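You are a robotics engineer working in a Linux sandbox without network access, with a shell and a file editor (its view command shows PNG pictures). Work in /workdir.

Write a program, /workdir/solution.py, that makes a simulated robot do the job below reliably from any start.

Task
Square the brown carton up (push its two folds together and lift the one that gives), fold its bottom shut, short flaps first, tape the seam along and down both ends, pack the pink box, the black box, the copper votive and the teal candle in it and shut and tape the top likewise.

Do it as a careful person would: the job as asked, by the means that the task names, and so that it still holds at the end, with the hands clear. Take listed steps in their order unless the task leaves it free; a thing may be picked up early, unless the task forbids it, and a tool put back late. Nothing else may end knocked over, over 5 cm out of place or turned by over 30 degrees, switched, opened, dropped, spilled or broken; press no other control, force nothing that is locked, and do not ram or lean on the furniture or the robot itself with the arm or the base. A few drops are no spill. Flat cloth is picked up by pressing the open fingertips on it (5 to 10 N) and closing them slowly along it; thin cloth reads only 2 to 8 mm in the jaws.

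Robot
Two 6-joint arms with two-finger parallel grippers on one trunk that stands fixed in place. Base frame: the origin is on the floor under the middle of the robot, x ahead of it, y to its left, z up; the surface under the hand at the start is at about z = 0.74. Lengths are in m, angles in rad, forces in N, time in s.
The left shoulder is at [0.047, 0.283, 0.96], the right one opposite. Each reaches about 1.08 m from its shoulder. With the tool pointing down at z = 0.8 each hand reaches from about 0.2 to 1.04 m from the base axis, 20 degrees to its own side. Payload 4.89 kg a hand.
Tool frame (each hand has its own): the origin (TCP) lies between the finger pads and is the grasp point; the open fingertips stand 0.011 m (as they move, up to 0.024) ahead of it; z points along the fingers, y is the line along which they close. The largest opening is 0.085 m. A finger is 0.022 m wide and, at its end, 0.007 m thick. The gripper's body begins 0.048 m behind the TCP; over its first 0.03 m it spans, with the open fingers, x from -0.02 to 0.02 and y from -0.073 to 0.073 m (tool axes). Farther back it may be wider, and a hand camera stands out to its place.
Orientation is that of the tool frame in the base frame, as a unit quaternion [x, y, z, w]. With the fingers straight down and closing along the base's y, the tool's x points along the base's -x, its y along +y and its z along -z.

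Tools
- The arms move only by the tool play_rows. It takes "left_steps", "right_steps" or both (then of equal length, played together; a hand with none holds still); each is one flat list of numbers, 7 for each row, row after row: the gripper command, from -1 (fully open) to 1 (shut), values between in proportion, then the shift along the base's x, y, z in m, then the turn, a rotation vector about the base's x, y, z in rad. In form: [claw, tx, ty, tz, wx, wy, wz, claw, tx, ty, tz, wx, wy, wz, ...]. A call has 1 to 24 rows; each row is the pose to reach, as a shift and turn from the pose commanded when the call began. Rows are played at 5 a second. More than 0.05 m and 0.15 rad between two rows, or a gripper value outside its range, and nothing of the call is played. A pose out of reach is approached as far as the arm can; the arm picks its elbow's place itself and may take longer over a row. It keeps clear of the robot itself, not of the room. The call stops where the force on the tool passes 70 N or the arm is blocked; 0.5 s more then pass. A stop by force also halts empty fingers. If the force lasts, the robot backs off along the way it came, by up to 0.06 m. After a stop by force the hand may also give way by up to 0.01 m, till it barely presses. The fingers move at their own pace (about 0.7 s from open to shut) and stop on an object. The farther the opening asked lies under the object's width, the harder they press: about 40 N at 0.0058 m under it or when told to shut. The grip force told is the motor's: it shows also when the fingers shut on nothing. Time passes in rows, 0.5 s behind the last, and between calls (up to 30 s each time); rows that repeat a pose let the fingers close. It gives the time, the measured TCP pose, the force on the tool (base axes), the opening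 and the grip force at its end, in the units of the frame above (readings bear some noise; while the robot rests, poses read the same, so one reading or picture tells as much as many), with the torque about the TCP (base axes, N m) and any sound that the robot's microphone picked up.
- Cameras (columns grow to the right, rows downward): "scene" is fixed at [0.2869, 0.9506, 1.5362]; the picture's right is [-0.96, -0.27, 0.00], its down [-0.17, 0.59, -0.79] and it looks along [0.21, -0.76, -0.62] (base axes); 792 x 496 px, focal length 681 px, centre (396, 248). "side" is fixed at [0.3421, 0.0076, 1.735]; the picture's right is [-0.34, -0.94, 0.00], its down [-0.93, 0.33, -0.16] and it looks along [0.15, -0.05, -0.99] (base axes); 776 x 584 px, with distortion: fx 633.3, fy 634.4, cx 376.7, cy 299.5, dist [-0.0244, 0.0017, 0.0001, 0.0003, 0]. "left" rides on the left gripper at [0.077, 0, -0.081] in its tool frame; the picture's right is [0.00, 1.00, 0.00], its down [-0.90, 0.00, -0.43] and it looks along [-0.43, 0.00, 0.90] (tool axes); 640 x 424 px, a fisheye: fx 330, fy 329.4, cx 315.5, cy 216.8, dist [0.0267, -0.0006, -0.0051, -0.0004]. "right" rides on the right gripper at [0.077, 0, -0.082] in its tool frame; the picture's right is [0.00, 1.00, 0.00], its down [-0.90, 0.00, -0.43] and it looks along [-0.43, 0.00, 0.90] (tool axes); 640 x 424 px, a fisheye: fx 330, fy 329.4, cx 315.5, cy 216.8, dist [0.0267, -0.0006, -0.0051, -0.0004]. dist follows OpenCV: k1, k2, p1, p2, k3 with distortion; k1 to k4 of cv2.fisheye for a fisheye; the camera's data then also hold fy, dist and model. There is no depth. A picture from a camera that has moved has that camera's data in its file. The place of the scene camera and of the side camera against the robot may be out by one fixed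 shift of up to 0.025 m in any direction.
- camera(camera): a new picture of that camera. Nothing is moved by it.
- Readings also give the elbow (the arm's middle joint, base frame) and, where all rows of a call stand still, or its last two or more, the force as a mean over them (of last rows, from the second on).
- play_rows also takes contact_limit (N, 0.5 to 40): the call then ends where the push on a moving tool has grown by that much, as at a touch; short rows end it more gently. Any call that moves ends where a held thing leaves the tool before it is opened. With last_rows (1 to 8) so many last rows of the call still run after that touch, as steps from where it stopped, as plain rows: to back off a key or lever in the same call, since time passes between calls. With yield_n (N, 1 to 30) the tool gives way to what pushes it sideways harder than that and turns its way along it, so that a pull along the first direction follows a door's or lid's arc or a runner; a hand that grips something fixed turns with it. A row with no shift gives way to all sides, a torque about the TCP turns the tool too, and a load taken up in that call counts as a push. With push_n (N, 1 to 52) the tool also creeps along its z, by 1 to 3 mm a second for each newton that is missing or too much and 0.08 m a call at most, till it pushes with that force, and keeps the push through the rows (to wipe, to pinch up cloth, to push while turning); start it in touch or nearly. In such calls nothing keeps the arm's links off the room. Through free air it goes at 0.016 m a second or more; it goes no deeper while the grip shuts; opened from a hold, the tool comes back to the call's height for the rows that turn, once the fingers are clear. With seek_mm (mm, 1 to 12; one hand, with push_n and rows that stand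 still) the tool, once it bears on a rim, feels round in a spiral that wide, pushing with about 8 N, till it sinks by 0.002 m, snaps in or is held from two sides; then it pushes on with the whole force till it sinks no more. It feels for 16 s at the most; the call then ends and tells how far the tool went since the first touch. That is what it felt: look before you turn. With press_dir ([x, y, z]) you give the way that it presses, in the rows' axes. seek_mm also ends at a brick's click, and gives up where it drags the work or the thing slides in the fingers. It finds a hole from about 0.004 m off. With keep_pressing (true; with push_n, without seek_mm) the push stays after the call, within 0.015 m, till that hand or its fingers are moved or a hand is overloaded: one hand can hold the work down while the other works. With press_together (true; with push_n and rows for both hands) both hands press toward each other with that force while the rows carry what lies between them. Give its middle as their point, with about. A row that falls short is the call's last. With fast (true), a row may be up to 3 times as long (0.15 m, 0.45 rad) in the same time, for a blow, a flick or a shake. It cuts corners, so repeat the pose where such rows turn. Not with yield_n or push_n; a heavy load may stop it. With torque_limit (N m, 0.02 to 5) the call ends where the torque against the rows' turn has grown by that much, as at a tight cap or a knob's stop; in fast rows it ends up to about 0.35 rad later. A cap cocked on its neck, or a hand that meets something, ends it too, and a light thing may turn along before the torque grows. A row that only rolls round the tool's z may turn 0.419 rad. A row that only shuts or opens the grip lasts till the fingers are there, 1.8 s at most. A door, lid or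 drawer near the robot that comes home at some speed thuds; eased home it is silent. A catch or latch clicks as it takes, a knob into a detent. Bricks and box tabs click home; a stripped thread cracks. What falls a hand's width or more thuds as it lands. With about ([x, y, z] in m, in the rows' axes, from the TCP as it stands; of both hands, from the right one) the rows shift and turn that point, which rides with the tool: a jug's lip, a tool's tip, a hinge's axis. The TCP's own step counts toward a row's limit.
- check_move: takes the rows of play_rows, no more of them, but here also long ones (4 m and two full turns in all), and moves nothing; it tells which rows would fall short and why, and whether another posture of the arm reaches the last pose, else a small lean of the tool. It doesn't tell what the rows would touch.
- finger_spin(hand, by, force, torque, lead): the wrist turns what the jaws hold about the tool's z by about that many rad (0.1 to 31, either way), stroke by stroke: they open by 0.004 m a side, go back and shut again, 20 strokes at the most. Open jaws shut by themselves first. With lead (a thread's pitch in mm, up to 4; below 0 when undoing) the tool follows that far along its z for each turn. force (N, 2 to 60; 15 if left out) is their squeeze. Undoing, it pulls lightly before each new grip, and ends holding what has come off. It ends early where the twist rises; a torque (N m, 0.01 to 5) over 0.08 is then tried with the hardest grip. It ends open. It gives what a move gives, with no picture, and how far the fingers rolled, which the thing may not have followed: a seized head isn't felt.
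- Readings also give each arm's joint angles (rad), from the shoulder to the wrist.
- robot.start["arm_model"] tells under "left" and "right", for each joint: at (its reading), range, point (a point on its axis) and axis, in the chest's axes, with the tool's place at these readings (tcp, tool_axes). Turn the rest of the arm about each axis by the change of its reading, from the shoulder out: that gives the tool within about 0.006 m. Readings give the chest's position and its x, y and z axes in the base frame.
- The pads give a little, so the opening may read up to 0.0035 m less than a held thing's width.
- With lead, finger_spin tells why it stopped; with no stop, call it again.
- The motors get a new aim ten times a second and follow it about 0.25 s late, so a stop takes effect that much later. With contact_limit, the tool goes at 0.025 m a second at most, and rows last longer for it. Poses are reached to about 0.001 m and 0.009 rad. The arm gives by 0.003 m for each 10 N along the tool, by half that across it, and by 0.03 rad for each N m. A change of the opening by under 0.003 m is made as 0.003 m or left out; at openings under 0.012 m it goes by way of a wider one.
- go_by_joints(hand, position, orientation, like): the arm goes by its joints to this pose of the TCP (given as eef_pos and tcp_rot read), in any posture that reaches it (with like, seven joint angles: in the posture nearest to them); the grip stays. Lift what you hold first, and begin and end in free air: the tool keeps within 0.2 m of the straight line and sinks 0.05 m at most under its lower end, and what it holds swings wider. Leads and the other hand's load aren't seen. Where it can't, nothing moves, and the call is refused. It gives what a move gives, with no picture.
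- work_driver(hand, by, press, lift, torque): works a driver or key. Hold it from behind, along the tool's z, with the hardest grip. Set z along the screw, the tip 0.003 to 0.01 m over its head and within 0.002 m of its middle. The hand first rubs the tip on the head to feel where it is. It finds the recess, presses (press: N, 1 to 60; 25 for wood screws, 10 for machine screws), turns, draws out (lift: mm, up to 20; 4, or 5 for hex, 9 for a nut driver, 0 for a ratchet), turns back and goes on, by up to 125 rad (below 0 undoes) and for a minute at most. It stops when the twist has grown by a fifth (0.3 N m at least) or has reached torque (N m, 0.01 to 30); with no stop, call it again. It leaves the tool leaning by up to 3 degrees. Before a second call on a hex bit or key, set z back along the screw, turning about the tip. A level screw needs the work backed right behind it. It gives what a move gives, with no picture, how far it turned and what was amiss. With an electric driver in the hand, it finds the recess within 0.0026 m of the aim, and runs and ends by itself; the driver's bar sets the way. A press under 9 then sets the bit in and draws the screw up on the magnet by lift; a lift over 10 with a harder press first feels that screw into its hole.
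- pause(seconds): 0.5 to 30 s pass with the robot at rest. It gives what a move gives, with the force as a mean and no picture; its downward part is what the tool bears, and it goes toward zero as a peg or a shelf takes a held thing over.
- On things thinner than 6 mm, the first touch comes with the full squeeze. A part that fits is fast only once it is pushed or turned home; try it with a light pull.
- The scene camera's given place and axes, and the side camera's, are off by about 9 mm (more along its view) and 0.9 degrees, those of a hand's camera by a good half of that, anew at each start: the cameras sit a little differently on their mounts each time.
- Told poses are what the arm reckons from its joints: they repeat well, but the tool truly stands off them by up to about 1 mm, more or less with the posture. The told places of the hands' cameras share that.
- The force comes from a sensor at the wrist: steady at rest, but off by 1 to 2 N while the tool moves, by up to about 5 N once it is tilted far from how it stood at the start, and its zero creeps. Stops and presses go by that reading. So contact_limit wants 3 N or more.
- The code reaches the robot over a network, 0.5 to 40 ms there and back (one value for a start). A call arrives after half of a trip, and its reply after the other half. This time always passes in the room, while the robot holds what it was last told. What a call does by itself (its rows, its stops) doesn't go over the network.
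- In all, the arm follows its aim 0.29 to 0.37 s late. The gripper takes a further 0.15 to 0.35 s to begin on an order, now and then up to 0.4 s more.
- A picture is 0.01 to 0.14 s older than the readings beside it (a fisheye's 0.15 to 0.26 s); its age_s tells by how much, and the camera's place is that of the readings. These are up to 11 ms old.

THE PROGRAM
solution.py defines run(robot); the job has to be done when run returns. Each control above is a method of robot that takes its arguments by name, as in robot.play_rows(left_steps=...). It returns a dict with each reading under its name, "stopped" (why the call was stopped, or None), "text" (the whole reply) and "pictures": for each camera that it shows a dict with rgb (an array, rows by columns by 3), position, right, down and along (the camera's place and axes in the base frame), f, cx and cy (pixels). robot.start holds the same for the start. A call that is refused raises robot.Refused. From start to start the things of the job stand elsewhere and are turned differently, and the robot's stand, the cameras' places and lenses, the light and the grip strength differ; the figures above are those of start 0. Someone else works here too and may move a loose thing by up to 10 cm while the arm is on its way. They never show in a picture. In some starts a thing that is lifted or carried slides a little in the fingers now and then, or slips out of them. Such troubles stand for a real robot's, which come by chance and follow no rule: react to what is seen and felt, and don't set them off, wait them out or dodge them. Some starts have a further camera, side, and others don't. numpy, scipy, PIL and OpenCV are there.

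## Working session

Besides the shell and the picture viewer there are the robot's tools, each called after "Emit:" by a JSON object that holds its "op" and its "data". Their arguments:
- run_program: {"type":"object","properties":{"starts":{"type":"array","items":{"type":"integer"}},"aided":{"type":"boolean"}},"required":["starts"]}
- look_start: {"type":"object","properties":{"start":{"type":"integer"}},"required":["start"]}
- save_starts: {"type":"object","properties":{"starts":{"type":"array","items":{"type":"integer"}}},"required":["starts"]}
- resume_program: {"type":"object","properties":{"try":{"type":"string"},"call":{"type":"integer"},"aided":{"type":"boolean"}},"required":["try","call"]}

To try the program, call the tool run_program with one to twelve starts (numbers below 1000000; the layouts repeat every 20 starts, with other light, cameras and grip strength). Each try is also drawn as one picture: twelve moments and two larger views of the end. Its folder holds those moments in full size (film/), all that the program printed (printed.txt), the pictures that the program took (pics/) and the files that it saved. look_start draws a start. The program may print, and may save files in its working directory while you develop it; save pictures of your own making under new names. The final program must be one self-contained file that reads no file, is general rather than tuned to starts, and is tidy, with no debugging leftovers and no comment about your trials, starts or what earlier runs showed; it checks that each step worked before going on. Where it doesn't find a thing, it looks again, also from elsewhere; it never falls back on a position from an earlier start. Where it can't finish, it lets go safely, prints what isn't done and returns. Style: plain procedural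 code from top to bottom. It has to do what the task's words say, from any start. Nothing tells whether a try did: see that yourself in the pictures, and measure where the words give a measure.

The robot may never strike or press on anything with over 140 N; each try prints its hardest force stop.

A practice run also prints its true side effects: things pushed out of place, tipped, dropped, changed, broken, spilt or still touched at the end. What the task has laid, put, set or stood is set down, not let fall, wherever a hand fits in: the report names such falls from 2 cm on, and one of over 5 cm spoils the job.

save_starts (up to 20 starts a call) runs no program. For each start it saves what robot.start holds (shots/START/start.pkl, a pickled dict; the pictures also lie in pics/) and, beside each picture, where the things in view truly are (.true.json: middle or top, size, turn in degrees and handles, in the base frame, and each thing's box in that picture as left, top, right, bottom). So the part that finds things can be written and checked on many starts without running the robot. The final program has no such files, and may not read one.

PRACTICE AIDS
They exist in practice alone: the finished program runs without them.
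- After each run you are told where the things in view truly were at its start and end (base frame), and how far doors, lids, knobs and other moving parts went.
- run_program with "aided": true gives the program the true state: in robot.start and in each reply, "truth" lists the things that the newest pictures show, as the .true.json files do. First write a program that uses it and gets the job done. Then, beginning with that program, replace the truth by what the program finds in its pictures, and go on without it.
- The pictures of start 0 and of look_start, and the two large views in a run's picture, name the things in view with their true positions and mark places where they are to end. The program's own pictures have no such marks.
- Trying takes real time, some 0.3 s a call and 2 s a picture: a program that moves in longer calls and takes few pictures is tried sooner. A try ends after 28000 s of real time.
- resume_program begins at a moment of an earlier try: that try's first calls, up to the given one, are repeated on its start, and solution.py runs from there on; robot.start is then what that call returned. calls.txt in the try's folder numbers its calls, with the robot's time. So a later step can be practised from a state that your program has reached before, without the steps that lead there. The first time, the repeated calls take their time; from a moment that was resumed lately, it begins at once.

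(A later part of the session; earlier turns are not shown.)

```bash
cd /workdir && ls && cat e2.py && wc -l src/* && tail -30 solution.py
```

```text
__pycache__
cam.py
dev.py
e1.py
e2.py
flaps.py
gun.py
kin.py
lay.py
lg
lib.py
mk
mont.py
off.py
par
pics
runs
shots
solution.py
src
start0
sub.py
summ.py
t1.py
t2.py
t3.py
t4.py
v

def experiment():
    gun = W['things']['gun']
    for slant in (25, 10, 40, 0):
        hand = gun @ gun_grip(slant)
        trace('SLANT', slant)
        DEV['spy'] = False
        travel(left=up(0.05) @ hand @ up(-0.06), left_gap=0.06)
        hand = W['things']['gun'] @ gun_grip(slant)
        move(left=hand @ up(-0.045), hold=1); move(left=hand, step=0.02)
        grip(left=0); W['load']['left'] = gun_load(GUN_LEAN)
        DEV['spy'] = True
        for h in (0.01, 0.17):
            move(left=up(h) @ hand, step=0.015, hold=2)
        move(left=W['aim']['left'], hold=20); look('left')
        T = W['things']['carton'] @ taping_pose(BOTTOM_UP, -0.16, 0.0, 15) 
        T = shift(0.05, 0.22, 0.05) @ T
        del W['blocks']['gun']
        travel(left=T); look('left')
        for a in (-40, 0):
            trace('tilt', a); move(left=T @ turn(Y, a), hold=2)
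        for o in ():
            trace('open', o); grip(left=o, hold=5)
        look('left')
        DEV['spy'] = False
        return_gun()


STEPS[4] = ('exp', experiment)
  186 src/p0_base.py
  193 src/p1_arm.py
  110 src/p2_see.py
  241 src/p3_fit.py
  154 src/p4_moves.py
  183 src/p5_find.py
  164 src/p6_plan.py
  402 src/p7_job.py
    4 src/p9_run.py
   77 src/x_dev.py
 1714 total
    W['robot'].camera(camera='scene')

def experiment():
    gun = W['things']['gun']
    for slant in (25, 10, 40, 0):
        hand = gun @ gun_grip(slant)
        trace('SLANT', slant)
        DEV['spy'] = False
        travel(left=up(0.05) @ hand @ up(-0.06), left_gap=0.06)
        hand = W['things']['gun'] @ gun_grip(slant)
        move(left=hand @ up(-0.045), hold=1); move(left=hand, step=0.02)
        grip(left=0); W['load']['left'] = gun_load(GUN_LEAN)
        DEV['spy'] = True
        for h in (0.01, 0.17):
            move(left=up(h) @ hand, step=0.015, hold=2)
        move(left=W['aim']['left'], hold=20); look('left')
        T = W['things']['carton'] @ taping_pose(BOTTOM_UP, -0.16, 0.0, 15) 
        T = shift(0.05, 0.22, 0.05) @ T
        del W['blocks']['gun']
        travel(left=T); look('left')
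        for a in (-40, 0):
            trace('tilt', a); move(left=T @ turn(Y, a), hold=2)
        for o in ():
            trace('open', o); grip(left=o, hold=5)
        look('left')
        DEV['spy'] = False
        return_gun()


STEPS[4] = ('exp', experiment)
```

Emit:
{"op": "resume_program", "data": {"try": "026_start0", "call": 95, "aided": true}}

```text
start 0: the program ran to its end; ended at 340 s after 97 calls; force stops 0; side effects: carton back bottom is still touched; carton front bottom is still touched; picture: runs/031_start0/film.png
truly, at the start (base frame, m): brown carton middle [0.545, 0.16, 0.742], turned -90.0 degrees; pink box middle [0.465, -0.274, 0.763], turned 117.0 degrees; brown carton inside top [0.5, 0.16, 0.823], turned -90.0 degrees; black box middle [0.645, -0.255, 0.757], turned 0.0 degrees; copper votive middle [0.512, -0.15, 0.771], turned 135.0 degrees; teal candle middle [0.559, -0.283, 0.773], turned 24.0 degrees; brown carton left top flap middle [0.632, 0.185, 0.748], turned to 0.0 degrees (shut 90.0, open 0.0); brown carton front top flap middle [0.636, 0.16, 0.742], turned to 0.0 degrees (shut 90.0, open 0.0); brown carton left wall middle [0.545, 0.185, 0.748], turned to 2.0 degrees (shut 90.0, open 0.0); red tape gun middle [0.549, 0.374, 0.769], turned 10.0 degrees; carton leaflet middle [0.884, 0.08, 0.873], turned -90.0 degrees; brown carton left bottom flap middle [0.458, 0.185, 0.748], turned to 0.0 degrees (shut 90.0, open 0.0); brown carton back top flap middle [0.636, 0.0, 0.751], turned to 0.0 degrees (shut 90.0, open 0.0); brown carton front bottom flap middle [0.454, 0.16, 0.742], turned to 0.0 degrees (shut 90.0, open 0.0); brown carton back wall middle [0.545, 0.0, 0.751], turned to 178.0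 degrees (shut 90.0, open 0.0); brown carton right top flap middle [0.632, -0.025, 0.745], turned to -0.0 degrees (shut 90.0, open 0.0)
truly, at the end (base frame, m): brown carton middle [0.497, 0.136, 0.871], turned -159.0 degrees; pink box middle [0.465, -0.274, 0.763], turned 117.0 degrees; brown carton inside top [0.526, 0.06, 0.916], turned -159.0 degrees; black box middle [0.645, -0.255, 0.757], turned 0.0 degrees; copper votive middle [0.78, -0.219, 0.771], turned 135.0 degrees; teal candle middle [0.559, -0.283, 0.773], turned 24.0 degrees; brown carton left bottom flap middle [0.584, 0.083, 0.918], turned to 89.7 degrees (shut 90.0, open 0.0); brown carton front bottom flap middle [0.511, 0.098, 0.922], turned to 90.0 degrees (shut 90.0, open 0.0); brown carton back bottom flap middle [0.534, 0.019, 0.922], turned to 90.0 degrees (shut 90.0, open 0.0); brown carton left wall middle [0.623, 0.096, 0.871], turned to 87.6 degrees (shut 90.0, open 0.0); brown carton back wall middle [0.548, -0.019, 0.871], turned to 92.4 degrees (shut 90.0, open 0.0); brown carton right bottom flap middle [0.461, 0.034, 0.918], turned to 89.7 degrees (shut 90.0, open 0.0); red tape gun middle [0.561, 0.375, 0.769], turned 10.0 degrees; brown carton left top flap middle [0.623, 0.096, 0.784], turned to -0.0 degrees (shut 90.0, open 0.0); brown carton right wall middle [0.423, 0.021, 0.871], turned to 87.6 degrees (shut 90.0, open 0.0); brown carton front top flap middle [0.497, 0.135, 0.78], turned to 1.4 degrees (shut 90.0, open 0.0)
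truly, parts that move: brown carton left top flap turns from 90 (shut) to 0 (open) degrees: 0 at the start, 0 to 0 on the way, -0 at the end; brown carton front top flap turns from 90 (shut) to 0 (open) degrees: 0 at the start, 0 to 1.6 on the way, 1.4 at the end; brown carton left wall turns from 90 (shut) to 0 (open) degrees: 2 at the start, 2 to 134.9 on the way, 87.6 at the end; brown carton left bottom flap turns from 90 (shut) to 0 (open) degrees: 0 at the start, 0 to 91.6 on the way, 89.7 at the end; brown carton back top flap turns from 90 (shut) to 0 (open) degrees: 0 at the start, 0 to 1.1 on the way, 0.8 at the end; brown carton front bottom flap turns from 90 (shut) to 0 (open) degrees: 0 at the start, 0 to 90.3 on the way, 90 at the end; brown carton back wall turns from 90 (shut) to 0 (open) degrees: 178 at the start, 45.1 to 178 on the way, 92.4 at the end; brown carton right top flap turns from 90 (shut) to 0 (open) degrees: -0 at the start, -0 to -0 on the way, -0 at the end
done 4 t=340
```

```bash
cd /workdir && ./lg 031_start0 4 6 | sed 's/>>.*//' | cut -c1-220
```

```text
 177.2 ===== 4 exp
 177.2 SLANT 25
 181.7 l[476,343,873] F0,0,2 o60 r[582,80,945] F-1,1,10 o60g3
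 182.9 l[483,344,809] F-1,1,1 o60 
 184.2 l[502,347,769] F-1,0,2 o60 
 186.5 l[502,348,769] F-1,0,1 o22g40 
 187.8 l[502,348,778] F0,1,-2 o22g40  G [-1. -0. 11.] 10.4 0.2  
 191.1 l[501,348,938] F0,0,-2 o22g40  G [ 2. -0. 6.] 1.4 0.5 
 196.0  G [ 3. -0. 5.] 1.0 0.2  G [ 3. -0. 5.] 1.0 0.2 
196.0 pic 3 left
 200.4 l[347,192,1150] F2,1,-3 o22g40  G [ 2. -0. 6.] 1.3 -0.4  G [ 2. -0. 6.] 1.3 -0.4 
200.4 pic 5 left
 200.4 tilt -40
 202.7 l[347,192,1150] F-1,0,-3 o22g39  G [ 2. -0. 5.] 0.9 -0.1 
 202.7 tilt 0
 204.8 l[347,192,1151] F2,1,-3 o22g40  G [ 2. -0. 5.] 1.0 -0.0  G [ 2. -0. 5.] 1.0 -0.0 
204.8 pic 8 left
 209.5 l[501,347,939] F0,0,-2 o22g40 
 212.5 l[502,348,789] F-1,1,-2 o22g39 
 214.1 l[502,348,768] F0,0,0 o22g40 
 216.2 l[502,348,767] F-1,0,2 o61 
 218.5 l[480,344,859] F-1,0,2 o61 
 218.5 SLANT 10
 221.3 l[493,346,878] F-1,-1,1 o61 
 222.7 l[494,346,814] F0,0,0 o61 
 224.0 l[501,348,769] F-1,0,1 o61 
 226.5 l[502,348,769] F-1,0,1 o22g40 
 227.8 l[501,348,779] F-1,0,-4 o22g40  G [-5. -1. 26.] 29.2 0.7 
 231.1 l[501,348,939] F-1,0,-4 o22g40  G [-5. -0. 26.] 29.2 1.4 
 236.0  G [-5. -0. 26.] 29.2 1.4  G [-5. -0. 26.] 29.2 1.4 
236.0 pic 12 left
 240.4 l[347,192,1150] F1,1,-3 o22g40  G [-5. -0. 26.] 29.2 0.9  G [-5. -0. 26.] 29.2 0.9 
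240.4 pic 14 left
 240.4 tilt -40
 243.5 l[346,193,1151] F0,0,-3 o22g40  G [-5. -1. 26.] 29.1 0.9 
 243.5 tilt 0
 245.6  G [-4. -1. 27.] 29.1 0.8  G [-4. -1. 27.] 29.1 0.8 
245.6 pic 17 left
 250.3 l[500,348,938] F-1,1,-2 o22g40 
 253.4 l[501,348,790] F0,0,1 o22g40 
 255.9 l[503,348,768] F-1,1,-2 o22g40 
 258.0 l[503,348,768] F-1,0,2 o60 
 259.5 l[480,343,861] F-1,0,1 o60 
 259.5 SLANT 40
 260.9 l[465,341,866] F-1,1,2 o60 
 262.2 l[473,342,803] F-1,0,2 o60 
 263.5 l[502,348,769] F-1,0,2 o60 
 265.6 l[501,348,769] F0,0,2 o22g40 
 266.9 l[501,348,779] F0,1,-2 o22g40  G [ 6. -1. 0.] -0.4 -0.1 
 270.3 l[501,348,939] F-1,1,-3 o22g39  G [ 6. -0. -1.] -1.1 0.1 
 275.2  G [ 6. -0. -1.] -1.1 0.1  G [ 6. -0. -1.] -1.1 0.1 
275.2 pic 21 left
 279.8 l[347,192,1150] F2,1,-3 o22g40  G [ 6. -0. 0.] -0.9 0.1  G [ 6. -0. 0.] -0.9 0.1 
279.8 pic 23 left
 279.8 tilt -40
 282.0 l[347,192,1151] F0,0,-3 o22g40  G [ 6. -0. -0.] -0.7 -0.0 
 282.0 tilt 0
 284.2 l[347,192,1151] F1,2,-3 o22g40  G [ 7. -1. -1.] -1.1 -0.3  G [ 7. -1. -1.] -1.1 -0.3 
284.2 pic 26 left
 288.8 l[501,348,939] F-1,0,-2 o22g40 
 292.1 l[501,348,789] F-1,0,-2 o22g40 
 293.6 l[501,348,769] F-1,1,5 o22g40 
 296.1 l[502,348,769] F-1,0,2 o60 
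 297.6 l[478,344,860] F0,1,1 o60 
 297.6 SLANT 0
 302.0 l[502,348,879] F-1,0,1 o60 
 303.3 l[502,348,814] F0,0,1 o60 
 304.6 l[501,348,769] F-1,0,1 o60 
 306.9 l[501,348,770] F0,0,0 o22g40 
 308.1 l[501,347,779] F0,0,-4 o22g40  G [-8. -0. 36.] 39.1 3.0 
 311.5 l[501,348,939] F-1,0,-4 o22g40  G [-7. -1. 35.] 39.2 2.3 
 316.4  G [-8. -1. 36.] 39.2 2.3  G [-8. -1. 36.] 39.2 2.3 
316.4 pic 30 left
 320.8 l[347,192,1150] F2,2,-3 o22g40  G [-7. -0. 36.] 38.6 3.1  G [-7. -0. 36.] 38.3 3.1 
320.8 pic 32 left
 320.8 tilt -40
 323.9 l[346,192,1151] F0,1,-3 o22g40  G [-7. -0. 36.] 39.0 3.3 
 323.9 tilt 0
 326.0 l[346,192,1149] F1,1,-4 o22g40  G [-7. -1. 35.] 38.4 2.1  G [-7. -1. 35.] 38.4 2.1 
326.0 pic 35 left
 330.7 l[500,348,939] F0,1,-2 o22g40 
 333.7 l[502,348,788] F-1,1,-3 o22g40 
 336.2 l[503,348,767] F-1,1,-2 o22g40 
 338.3 l[503,348,767] F-1,1,2 o60 
 339.8 l[480,343,860] F0,0,2 o60 
```

```bash
cd /workdir && cat src/p0_base.py src/p4_moves.py
```

```text
"""Set up a flat carton, tape its bottom, pack four goods in it and tape its top, with two arms."""
import itertools

import cv2
import numpy as np
from scipy.ndimage import uniform_filter
from scipy.optimize import least_squares
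from scipy.spatial import ConvexHull
from scipy.spatial.transform import Rotation

X, Y, Z = np.eye(3)
HANDS = ('left', 'right')
SIDE = {'left': 1, 'right': -1}
WIDE = 0.085
TABLE = 0.74

# What the program knows: the last readings, what it has commanded, and where things are.
W = {}


class Stuck(Exception):
    """A step did not work and cannot be made good."""


# ---------------------------------------------------------------- poses

inv = np.linalg.inv
norm = np.linalg.norm


def vec(*values):
    return np.array(values[0] if len(values) == 1 else values, float)


def unit(v):
    return vec(v) / np.maximum(norm(v, axis=-1, keepdims=True), 1e-12)


def sin(degrees):
    return np.sin(np.radians(degrees))


def cos(degrees):
    return np.cos(np.radians(degrees))


def pose(place, axes=np.eye(3)):
    T = np.eye(4)
    T[:3, :3], T[:3, 3] = axes, place
    return T


def shift(*way):
    return pose(vec(*way))


def up(height):
    return shift(0, 0, height)


def turn(axis, degrees, point=(0, 0, 0)):
    R = Rotation.from_rotvec(unit(axis) * np.radians(degrees)).as_matrix()
    return pose(vec(point) - R @ vec(point), R)


def flat_pose(x, y, yaw):
    """A frame on the table top."""
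    return shift(x, y, TABLE) @ turn(Z, yaw)


def heading(T):
    return np.degrees(np.arctan2(T[1, 0], T[0, 0]))


def wrap(degrees, period=360):
    return (degrees + period / 2) % period - period / 2


def apply(T, points):
    return vec(points) @ T[:3, :3].T + T[:3, 3]


def tool(place, z, x):
    z = unit(z)
    x = unit(x - z * (x @ z))
    return pose(place, np.c_[x, np.cross(z, x), z])


def tip_ahead(opening):
    """How far the fingertips stand ahead of the TCP."""
    return np.sqrt(0.057 ** 2 - (opening / 2 - 0.005) ** 2) - 0.0325


def tip(place, z, x, opening=0.0):
    """The tool pose that has the middle between the fingertips at this place."""
    return tool(vec(place) - unit(z) * tip_ahead(opening), z, x)


def lean(degrees, toward):
    """The way the fingers point when the hand leans over from the vertical."""
    return -Z * cos(degrees) - unit(toward) * sin(degrees)


def between(T0, T1):
    return T1[:3, 3] - T0[:3, 3], Rotation.from_matrix(T1[:3, :3] @ T0[:3, :3].T).as_rotvec()


def blend(T0, T1, share):
    way, spin = between(T0, T1)
    return pose(T0[:3, 3] + share * way, Rotation.from_rotvec(share * spin).as_matrix() @ T0[:3, :3])


# ---------------------------------------------------------------- talking to the robot

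def note(reply, settle=()):
    """Keep the readings; for the hands in settle, further moves count from where they truly are."""
    if 'left_eef_pos' in reply:
        W['reply'] = {key: value for key, value in reply.items() if key != 'pictures'}
        for hand in HANDS:
            W['at'][hand] = pose(reply[hand + '_eef_pos'], Rotation.from_quat(reply[hand + '_tcp_rot']).as_matrix())
            if hand in settle:
                W['aim'][hand] = W['at'][hand]


def force(hand):
    return vec(W['reply'][hand + '_contact_force'])


def opening(hand):
    return W['reply'][hand + '_opening']


def joints(hand):
    return np.delete(W['reply'][hand + '_joint angles'], 2)


def play(rows, **options):
    """Play one pose a row for each hand given. Returns why the robot stopped, or None."""
    total = len(next(iter(rows.values())))
    done = 0
    while done < total:
        count = int(np.ceil((total - done) / np.ceil((total - done) / 24)))
        steps = {}
        for hand, poses in rows.items():
            claw = float(np.clip(1 - 2 * W['grip'][hand] / WIDE, -1, 1))
            steps[hand + '_steps'] = [float(value) for T in poses[done:done + count]
                                      for value in (claw, *np.concatenate(between(W['aim'][hand], T)))]
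        reply = W['robot'].play_rows(**steps, **options)
        done += count
        W['aim'].update({hand: poses[done - 1] for hand, poses in rows.items()})
        stop = reply['stopped'] or ('out of reach' if 'hand out of reach' in reply['text'] else None)
        note(reply, HANDS if reply['stopped'] and 'held thing' not in stop else rows if stop else ())
        W['heard'] += [line for line in reply['text'].split('\n') if line.startswith('heard')]
        if stop and 'held thing left' in stop and not any(hand in stop.split(':')[0] for hand in W['load']):
            row = done - count + int(stop.split()[3]) - 1
            return move(**{hand: poses[row:] for hand, poses in rows.items()}, step=0.049, **options)
        if stop:
            return stop
    return None


def move(left=None, right=None, step=0.04, hold=0, **options):
    """Go straight from pose to pose, both hands in step. Returns why the robot stopped, or None."""
    paths = {hand: [path] if np.ndim(path) == 2 else list(path)
             for hand, path in zip(HANDS, (left, right)) if path is not None}
    length = max(map(len, paths.values()))
    paths = {hand: [W['aim'][hand]] + path + path[-1:] * (length - len(path)) for hand, path in paths.items()}
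    rows = {hand: [] for hand in paths}
    for i in range(length):
        legs = [between(path[i], path[i + 1]) for path in paths.values()]
        count = int(max(max(norm(way) / step, norm(spin) / 0.145) for way, spin in legs) - 1e-6) + 1
        for hand, path in paths.items():
            rows[hand] += [blend(path[i], path[i + 1], (k + 1) / count) for k in range(count)]
    return play({hand: poses + poses[-1:] * hold for hand, poses in rows.items()}, **options)


def must(stop, doing):
    if stop:
        raise Stuck('%s: %s' % (doing, stop))


def grip(hold=3, **openings):
    W['grip'].update(openings)
    return move(**{hand: W['aim'][hand] for hand in openings}, hold=hold)


# ---------------------------------------------------------------- the hands' paths, in the carton's own frame
# x runs along the seam, y to the left and z up from the table. A path is a list of (left, right) tool poses.

ROLLER = vec(0.1415, -0.0505, 0)
GUN_LEAN = 39
GUN_BALLS = vec([(0.1415, -0.0505, z, 0.016) for z in (-0.015, 0.015)] + [(0.1, -0.03, 0, 0.03), (0.038, 0.009, 0, 0.06)]
                + [(x, -0.018, 0, 0.017) for x in (-0.145, -0.12, -0.095)])
GUN_BALLS[:, 2] += 0.029
SPOTS = {'pink box': (0.036, 0.029, 0.028, 4), 'black box': (-0.036, -0.031, 0.025, 4),
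         'copper votive': (0.038, -0.048, 0.026, 10), 'teal candle': (-0.038, 0.046, 0.024, 10)}


def touching(point, normal, z, x, gap=0.0):
    """The pose in which the shut fingertips, or with a gap the one on the normal's side, touch a face at this point."""
    axes = tool(point, z, x)[:3, :3]
    thick = 0.0035 if gap else 0.007
    return tip(point + normal * (0.011 * abs(normal @ axes[:, 0]) + thick * abs(normal @ axes[:, 1])), z, x, gap)


def on_flap(out, hinge, bend, radius, face=1):
    """A point on the outer (or inner) face of the flap on that side, and the face's normal."""
    half, height = (LONG, hinge - 0.0035) if out[0] else (SHORT, hinge)
    normal = face * (out * cos(bend) + Z * sin(bend))
    return out * (half - radius * sin(bend)) + Z * (height + radius * cos(bend)) + 0.0018 * normal, normal


def slide_pair(height):
    """Both hands, shut, over the flat carton's walls."""
    return [tip((0, side * 0.1, height), lean(10, side * Y), -X) for side in (1, -1)]


def at_fold(side, y, z, tilt):
    return tool((0, y, z), lean(tilt, side * Y), Y) @ shift(side * 0.011, 0, -tip_ahead(0.05))


def squaring_pair(angle, squeeze):
    """Both hands at the flat carton's folds when its short walls stand at this angle, pushed together by so much."""
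    left = vec(0.185 - 0.16 * (1 - cos(min(angle, 90))), 0.0033)
    foot = left - (0.21, 0)
    right = foot + 0.16 * vec(-cos(angle), sin(angle))
    inward = squeeze * unit(left - right)
    sink = np.interp(angle, (30, 45), (0, 0.015))
    right += sink * (vec(sin(6), -1) if angle < 84 else vec(cos(angle), -sin(angle)))
    return [at_fold(1, left[0] - inward[0], left[1], np.interp(angle, (45, 100), (6, 30))), at_fold(-1, *(right + inward), 6)]


def pinch_pair(slant, back=0.0):
    """Both hands on the short bottom flaps of the sleeve, or so far short of them."""
    return [tool((side * LONG, 0, 0.2435), (0, cos(slant), -sin(slant)), Z) @ up(-back) for side in (1, -1)]


def carry_frames(start, end, middle, height):
    """Frames that lift the carton, turn it about its middle with that at this height, and set it down."""
    first, last = start @ shift(middle), end @ shift(middle)
    high = [up(TABLE + height - T[2, 3]) @ T for T in (first, last)]
    return [T @ shift(-vec(middle)) for T in [first] + [blend(*high, k) for k in np.linspace(0, 1, 9)] + [last]]


def upend_frames(lying, standing):
    return carry_frames(lying @ LYING, standing, (0, 0, 0.1315), 0.185)


def short_flaps_path(hinge, splay):
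    """Both hands, shut, fold the short flaps against each other."""
    path = [[shift(0, 0.03, 0) @ touching(*on_flap(side * X, hinge, bend, radius), lean(tilt, side * X), Y) for side, tilt in ((1, 42), (-1, 30))]
            for bend, radius in ((0, 0.061), (12, 0.061), (25, 0.061), (40, 0.061), (58, 0.056), (76, 0.049), (90, 0.042))]
    outside = [shift(side * (0.012 + FLAP * sin(splay)), 0, 0) @ T for side, T in zip((1, -1), path[0])]
    return [[up(0.05) @ T for T in outside], outside] + path


def straddle_path(hinge):
    """The open right hand folds the near flap again and comes down on both short flaps."""
    return [shift(0.046, -0.018, 0) @ touching(*on_flap(-X, hinge, bend, 0.061), lean(7, -Y), Y, WIDE) for bend in (15, 30, 45, 60, 75, 94)]


def left_flap_path(hinge, splay):
    path = [shift(-0.045, 0, 0) @ touching(*on_flap(Y, hinge, bend, radius), lean(45, Y), Y)
            for bend, radius in ((0, 0.065), (15, 0.065), (30, 0.065), (45, 0.063), (60, 0.058), (75, 0.052), (90, 0.046))]
    outside = shift(0, 0.012 + FLAP * sin(splay), -0.005) @ path[0]
    return [shift(0, 0.01, 0.045) @ outside, outside] + path


def right_flap_path(hinge, splay):
    """The half-open right hand folds the right flap and comes down on both long flaps."""
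    path = [shift(0.06, 0.0335, 0) @ touching(*on_flap(-Y, hinge, bend, 0.0485), lean(20, X), -X, 0.06) for bend in range(0, 91, 15)]
    outside = shift(0, -0.012 - FLAP * sin(splay), 0) @ path[0]
    return [up(0.06) @ outside, outside] + path


def side_hold(hinge):
    return tip((-0.02, -0.062, hinge), lean(42, (-0.35, -1, 0)), vec(-1, 0.35, 0))


def gun_grip(slant):
    """The left hand on the gun's handle, in the frame of the gun as it lies."""
    return tool((-0.052, -0.018, 0.029), lean(slant, -X), -X)


def taping_pose(hinge, x, z, pitch):
    """The left hand when the gun's roller is at x and so far over the hinges, with the gun pitched head forward."""
    axes = np.c_[(sin(pitch), 0, -cos(pitch)), (-cos(pitch), 0, -sin(pitch)), Y]
    return pose(vec(x, 0, hinge + z) - axes @ (ROLLER + 0.029 * Z), axes) @ gun_grip(GUN_LEAN)


def gun_load(slant):
    return carried(inv(gun_grip(slant)), GUN_BALLS)


def squeeze_pair(frame, point, gap, spread):
    """Both hands' fingertips at this distance from the long walls, either side of a point of the carton."""
    middle = apply(frame, point)
    return [tip(middle + side * (SHORT + 0.0018 + gap) * Y, (0.707 * cos(spread), -side * sin(spread), -0.707 * cos(spread)),
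                side * Y * (1 if spread < 40 else -1), 0.06) @ shift(0.011 if spread < 40 else -0.011, 0, 0) for side in (1, -1)]


# The taped carton's frame as it stands bottom up, lies on its end and stands upright, and where it is squeezed.
TUMBLES = [np.eye(4), shift(-0.093, 0, 0.1088) @ turn(Y, 90), shift(0, 0, 0.186) @ turn(Y, 180)]
SQUEEZED = [(0, 0, 0.13), (0, 0, 0.12)]


def tumble_path(k, start, end, spread, gap):
    """Both hands' poses through the k-th quarter turn, from carton frame start to end, and the carton's frames."""
    frames = carry_frames(start @ TUMBLES[k], end @ TUMBLES[k + 1], (0, 0, 0.093), 0.165)
    grips = [inv(TUMBLES[k]) @ T for T in squeeze_pair(TUMBLES[k], SQUEEZED[k], gap, spread)]
    return [[frame @ T for T in grips] for frame in frames], frames


def splay_path(out):
    """Both hands, shut, bend two opposite top flaps outward."""
    aside = np.cross(Z, out) * (0.02 if out[0] else -0.03)
    path = [[shift(side * aside) @ touching(*on_flap(side * out, UPRIGHT, bend, 0.066, -1), lean(12, side * out), side * out)
             for side in (1, -1)] for bend in (0, -12, -24, -36, -48)]
    inside = [shift(-side * 0.012 * out) @ T for side, T in zip((1, -1), path[0])]
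    return [[up(0.045) @ T for T in inside], inside] + path


def good_grip(name):
    """The right hand on a good, in the good's frame; it leans toward its camera, which is on the good's +x side."""
    _, _, width, height = GOODS[name]
    return tip((0, 0, height - SPOTS[name][2]), lean(SPOTS[name][3], X), X, width)


def packed_pose(name):
    x, y = SPOTS[name][:2]
    return shift(x, y, 0.0075) @ turn(Z, -90 * np.sign(y))


def box_balls(x, y, z0, z1):
    """Small balls over the faces of a box."""
    cells = vec(list(itertools.product(range(5), range(4), range(5))))
    cells = cells[((cells == 0) | (cells == (4, 3, 4))).any(1)]
    return np.c_[cells / (4, 3, 4) * (2 * x, 2 * y, z1 - z0) + (-x, -y, z0), np.full(len(cells), 0.004)]
```

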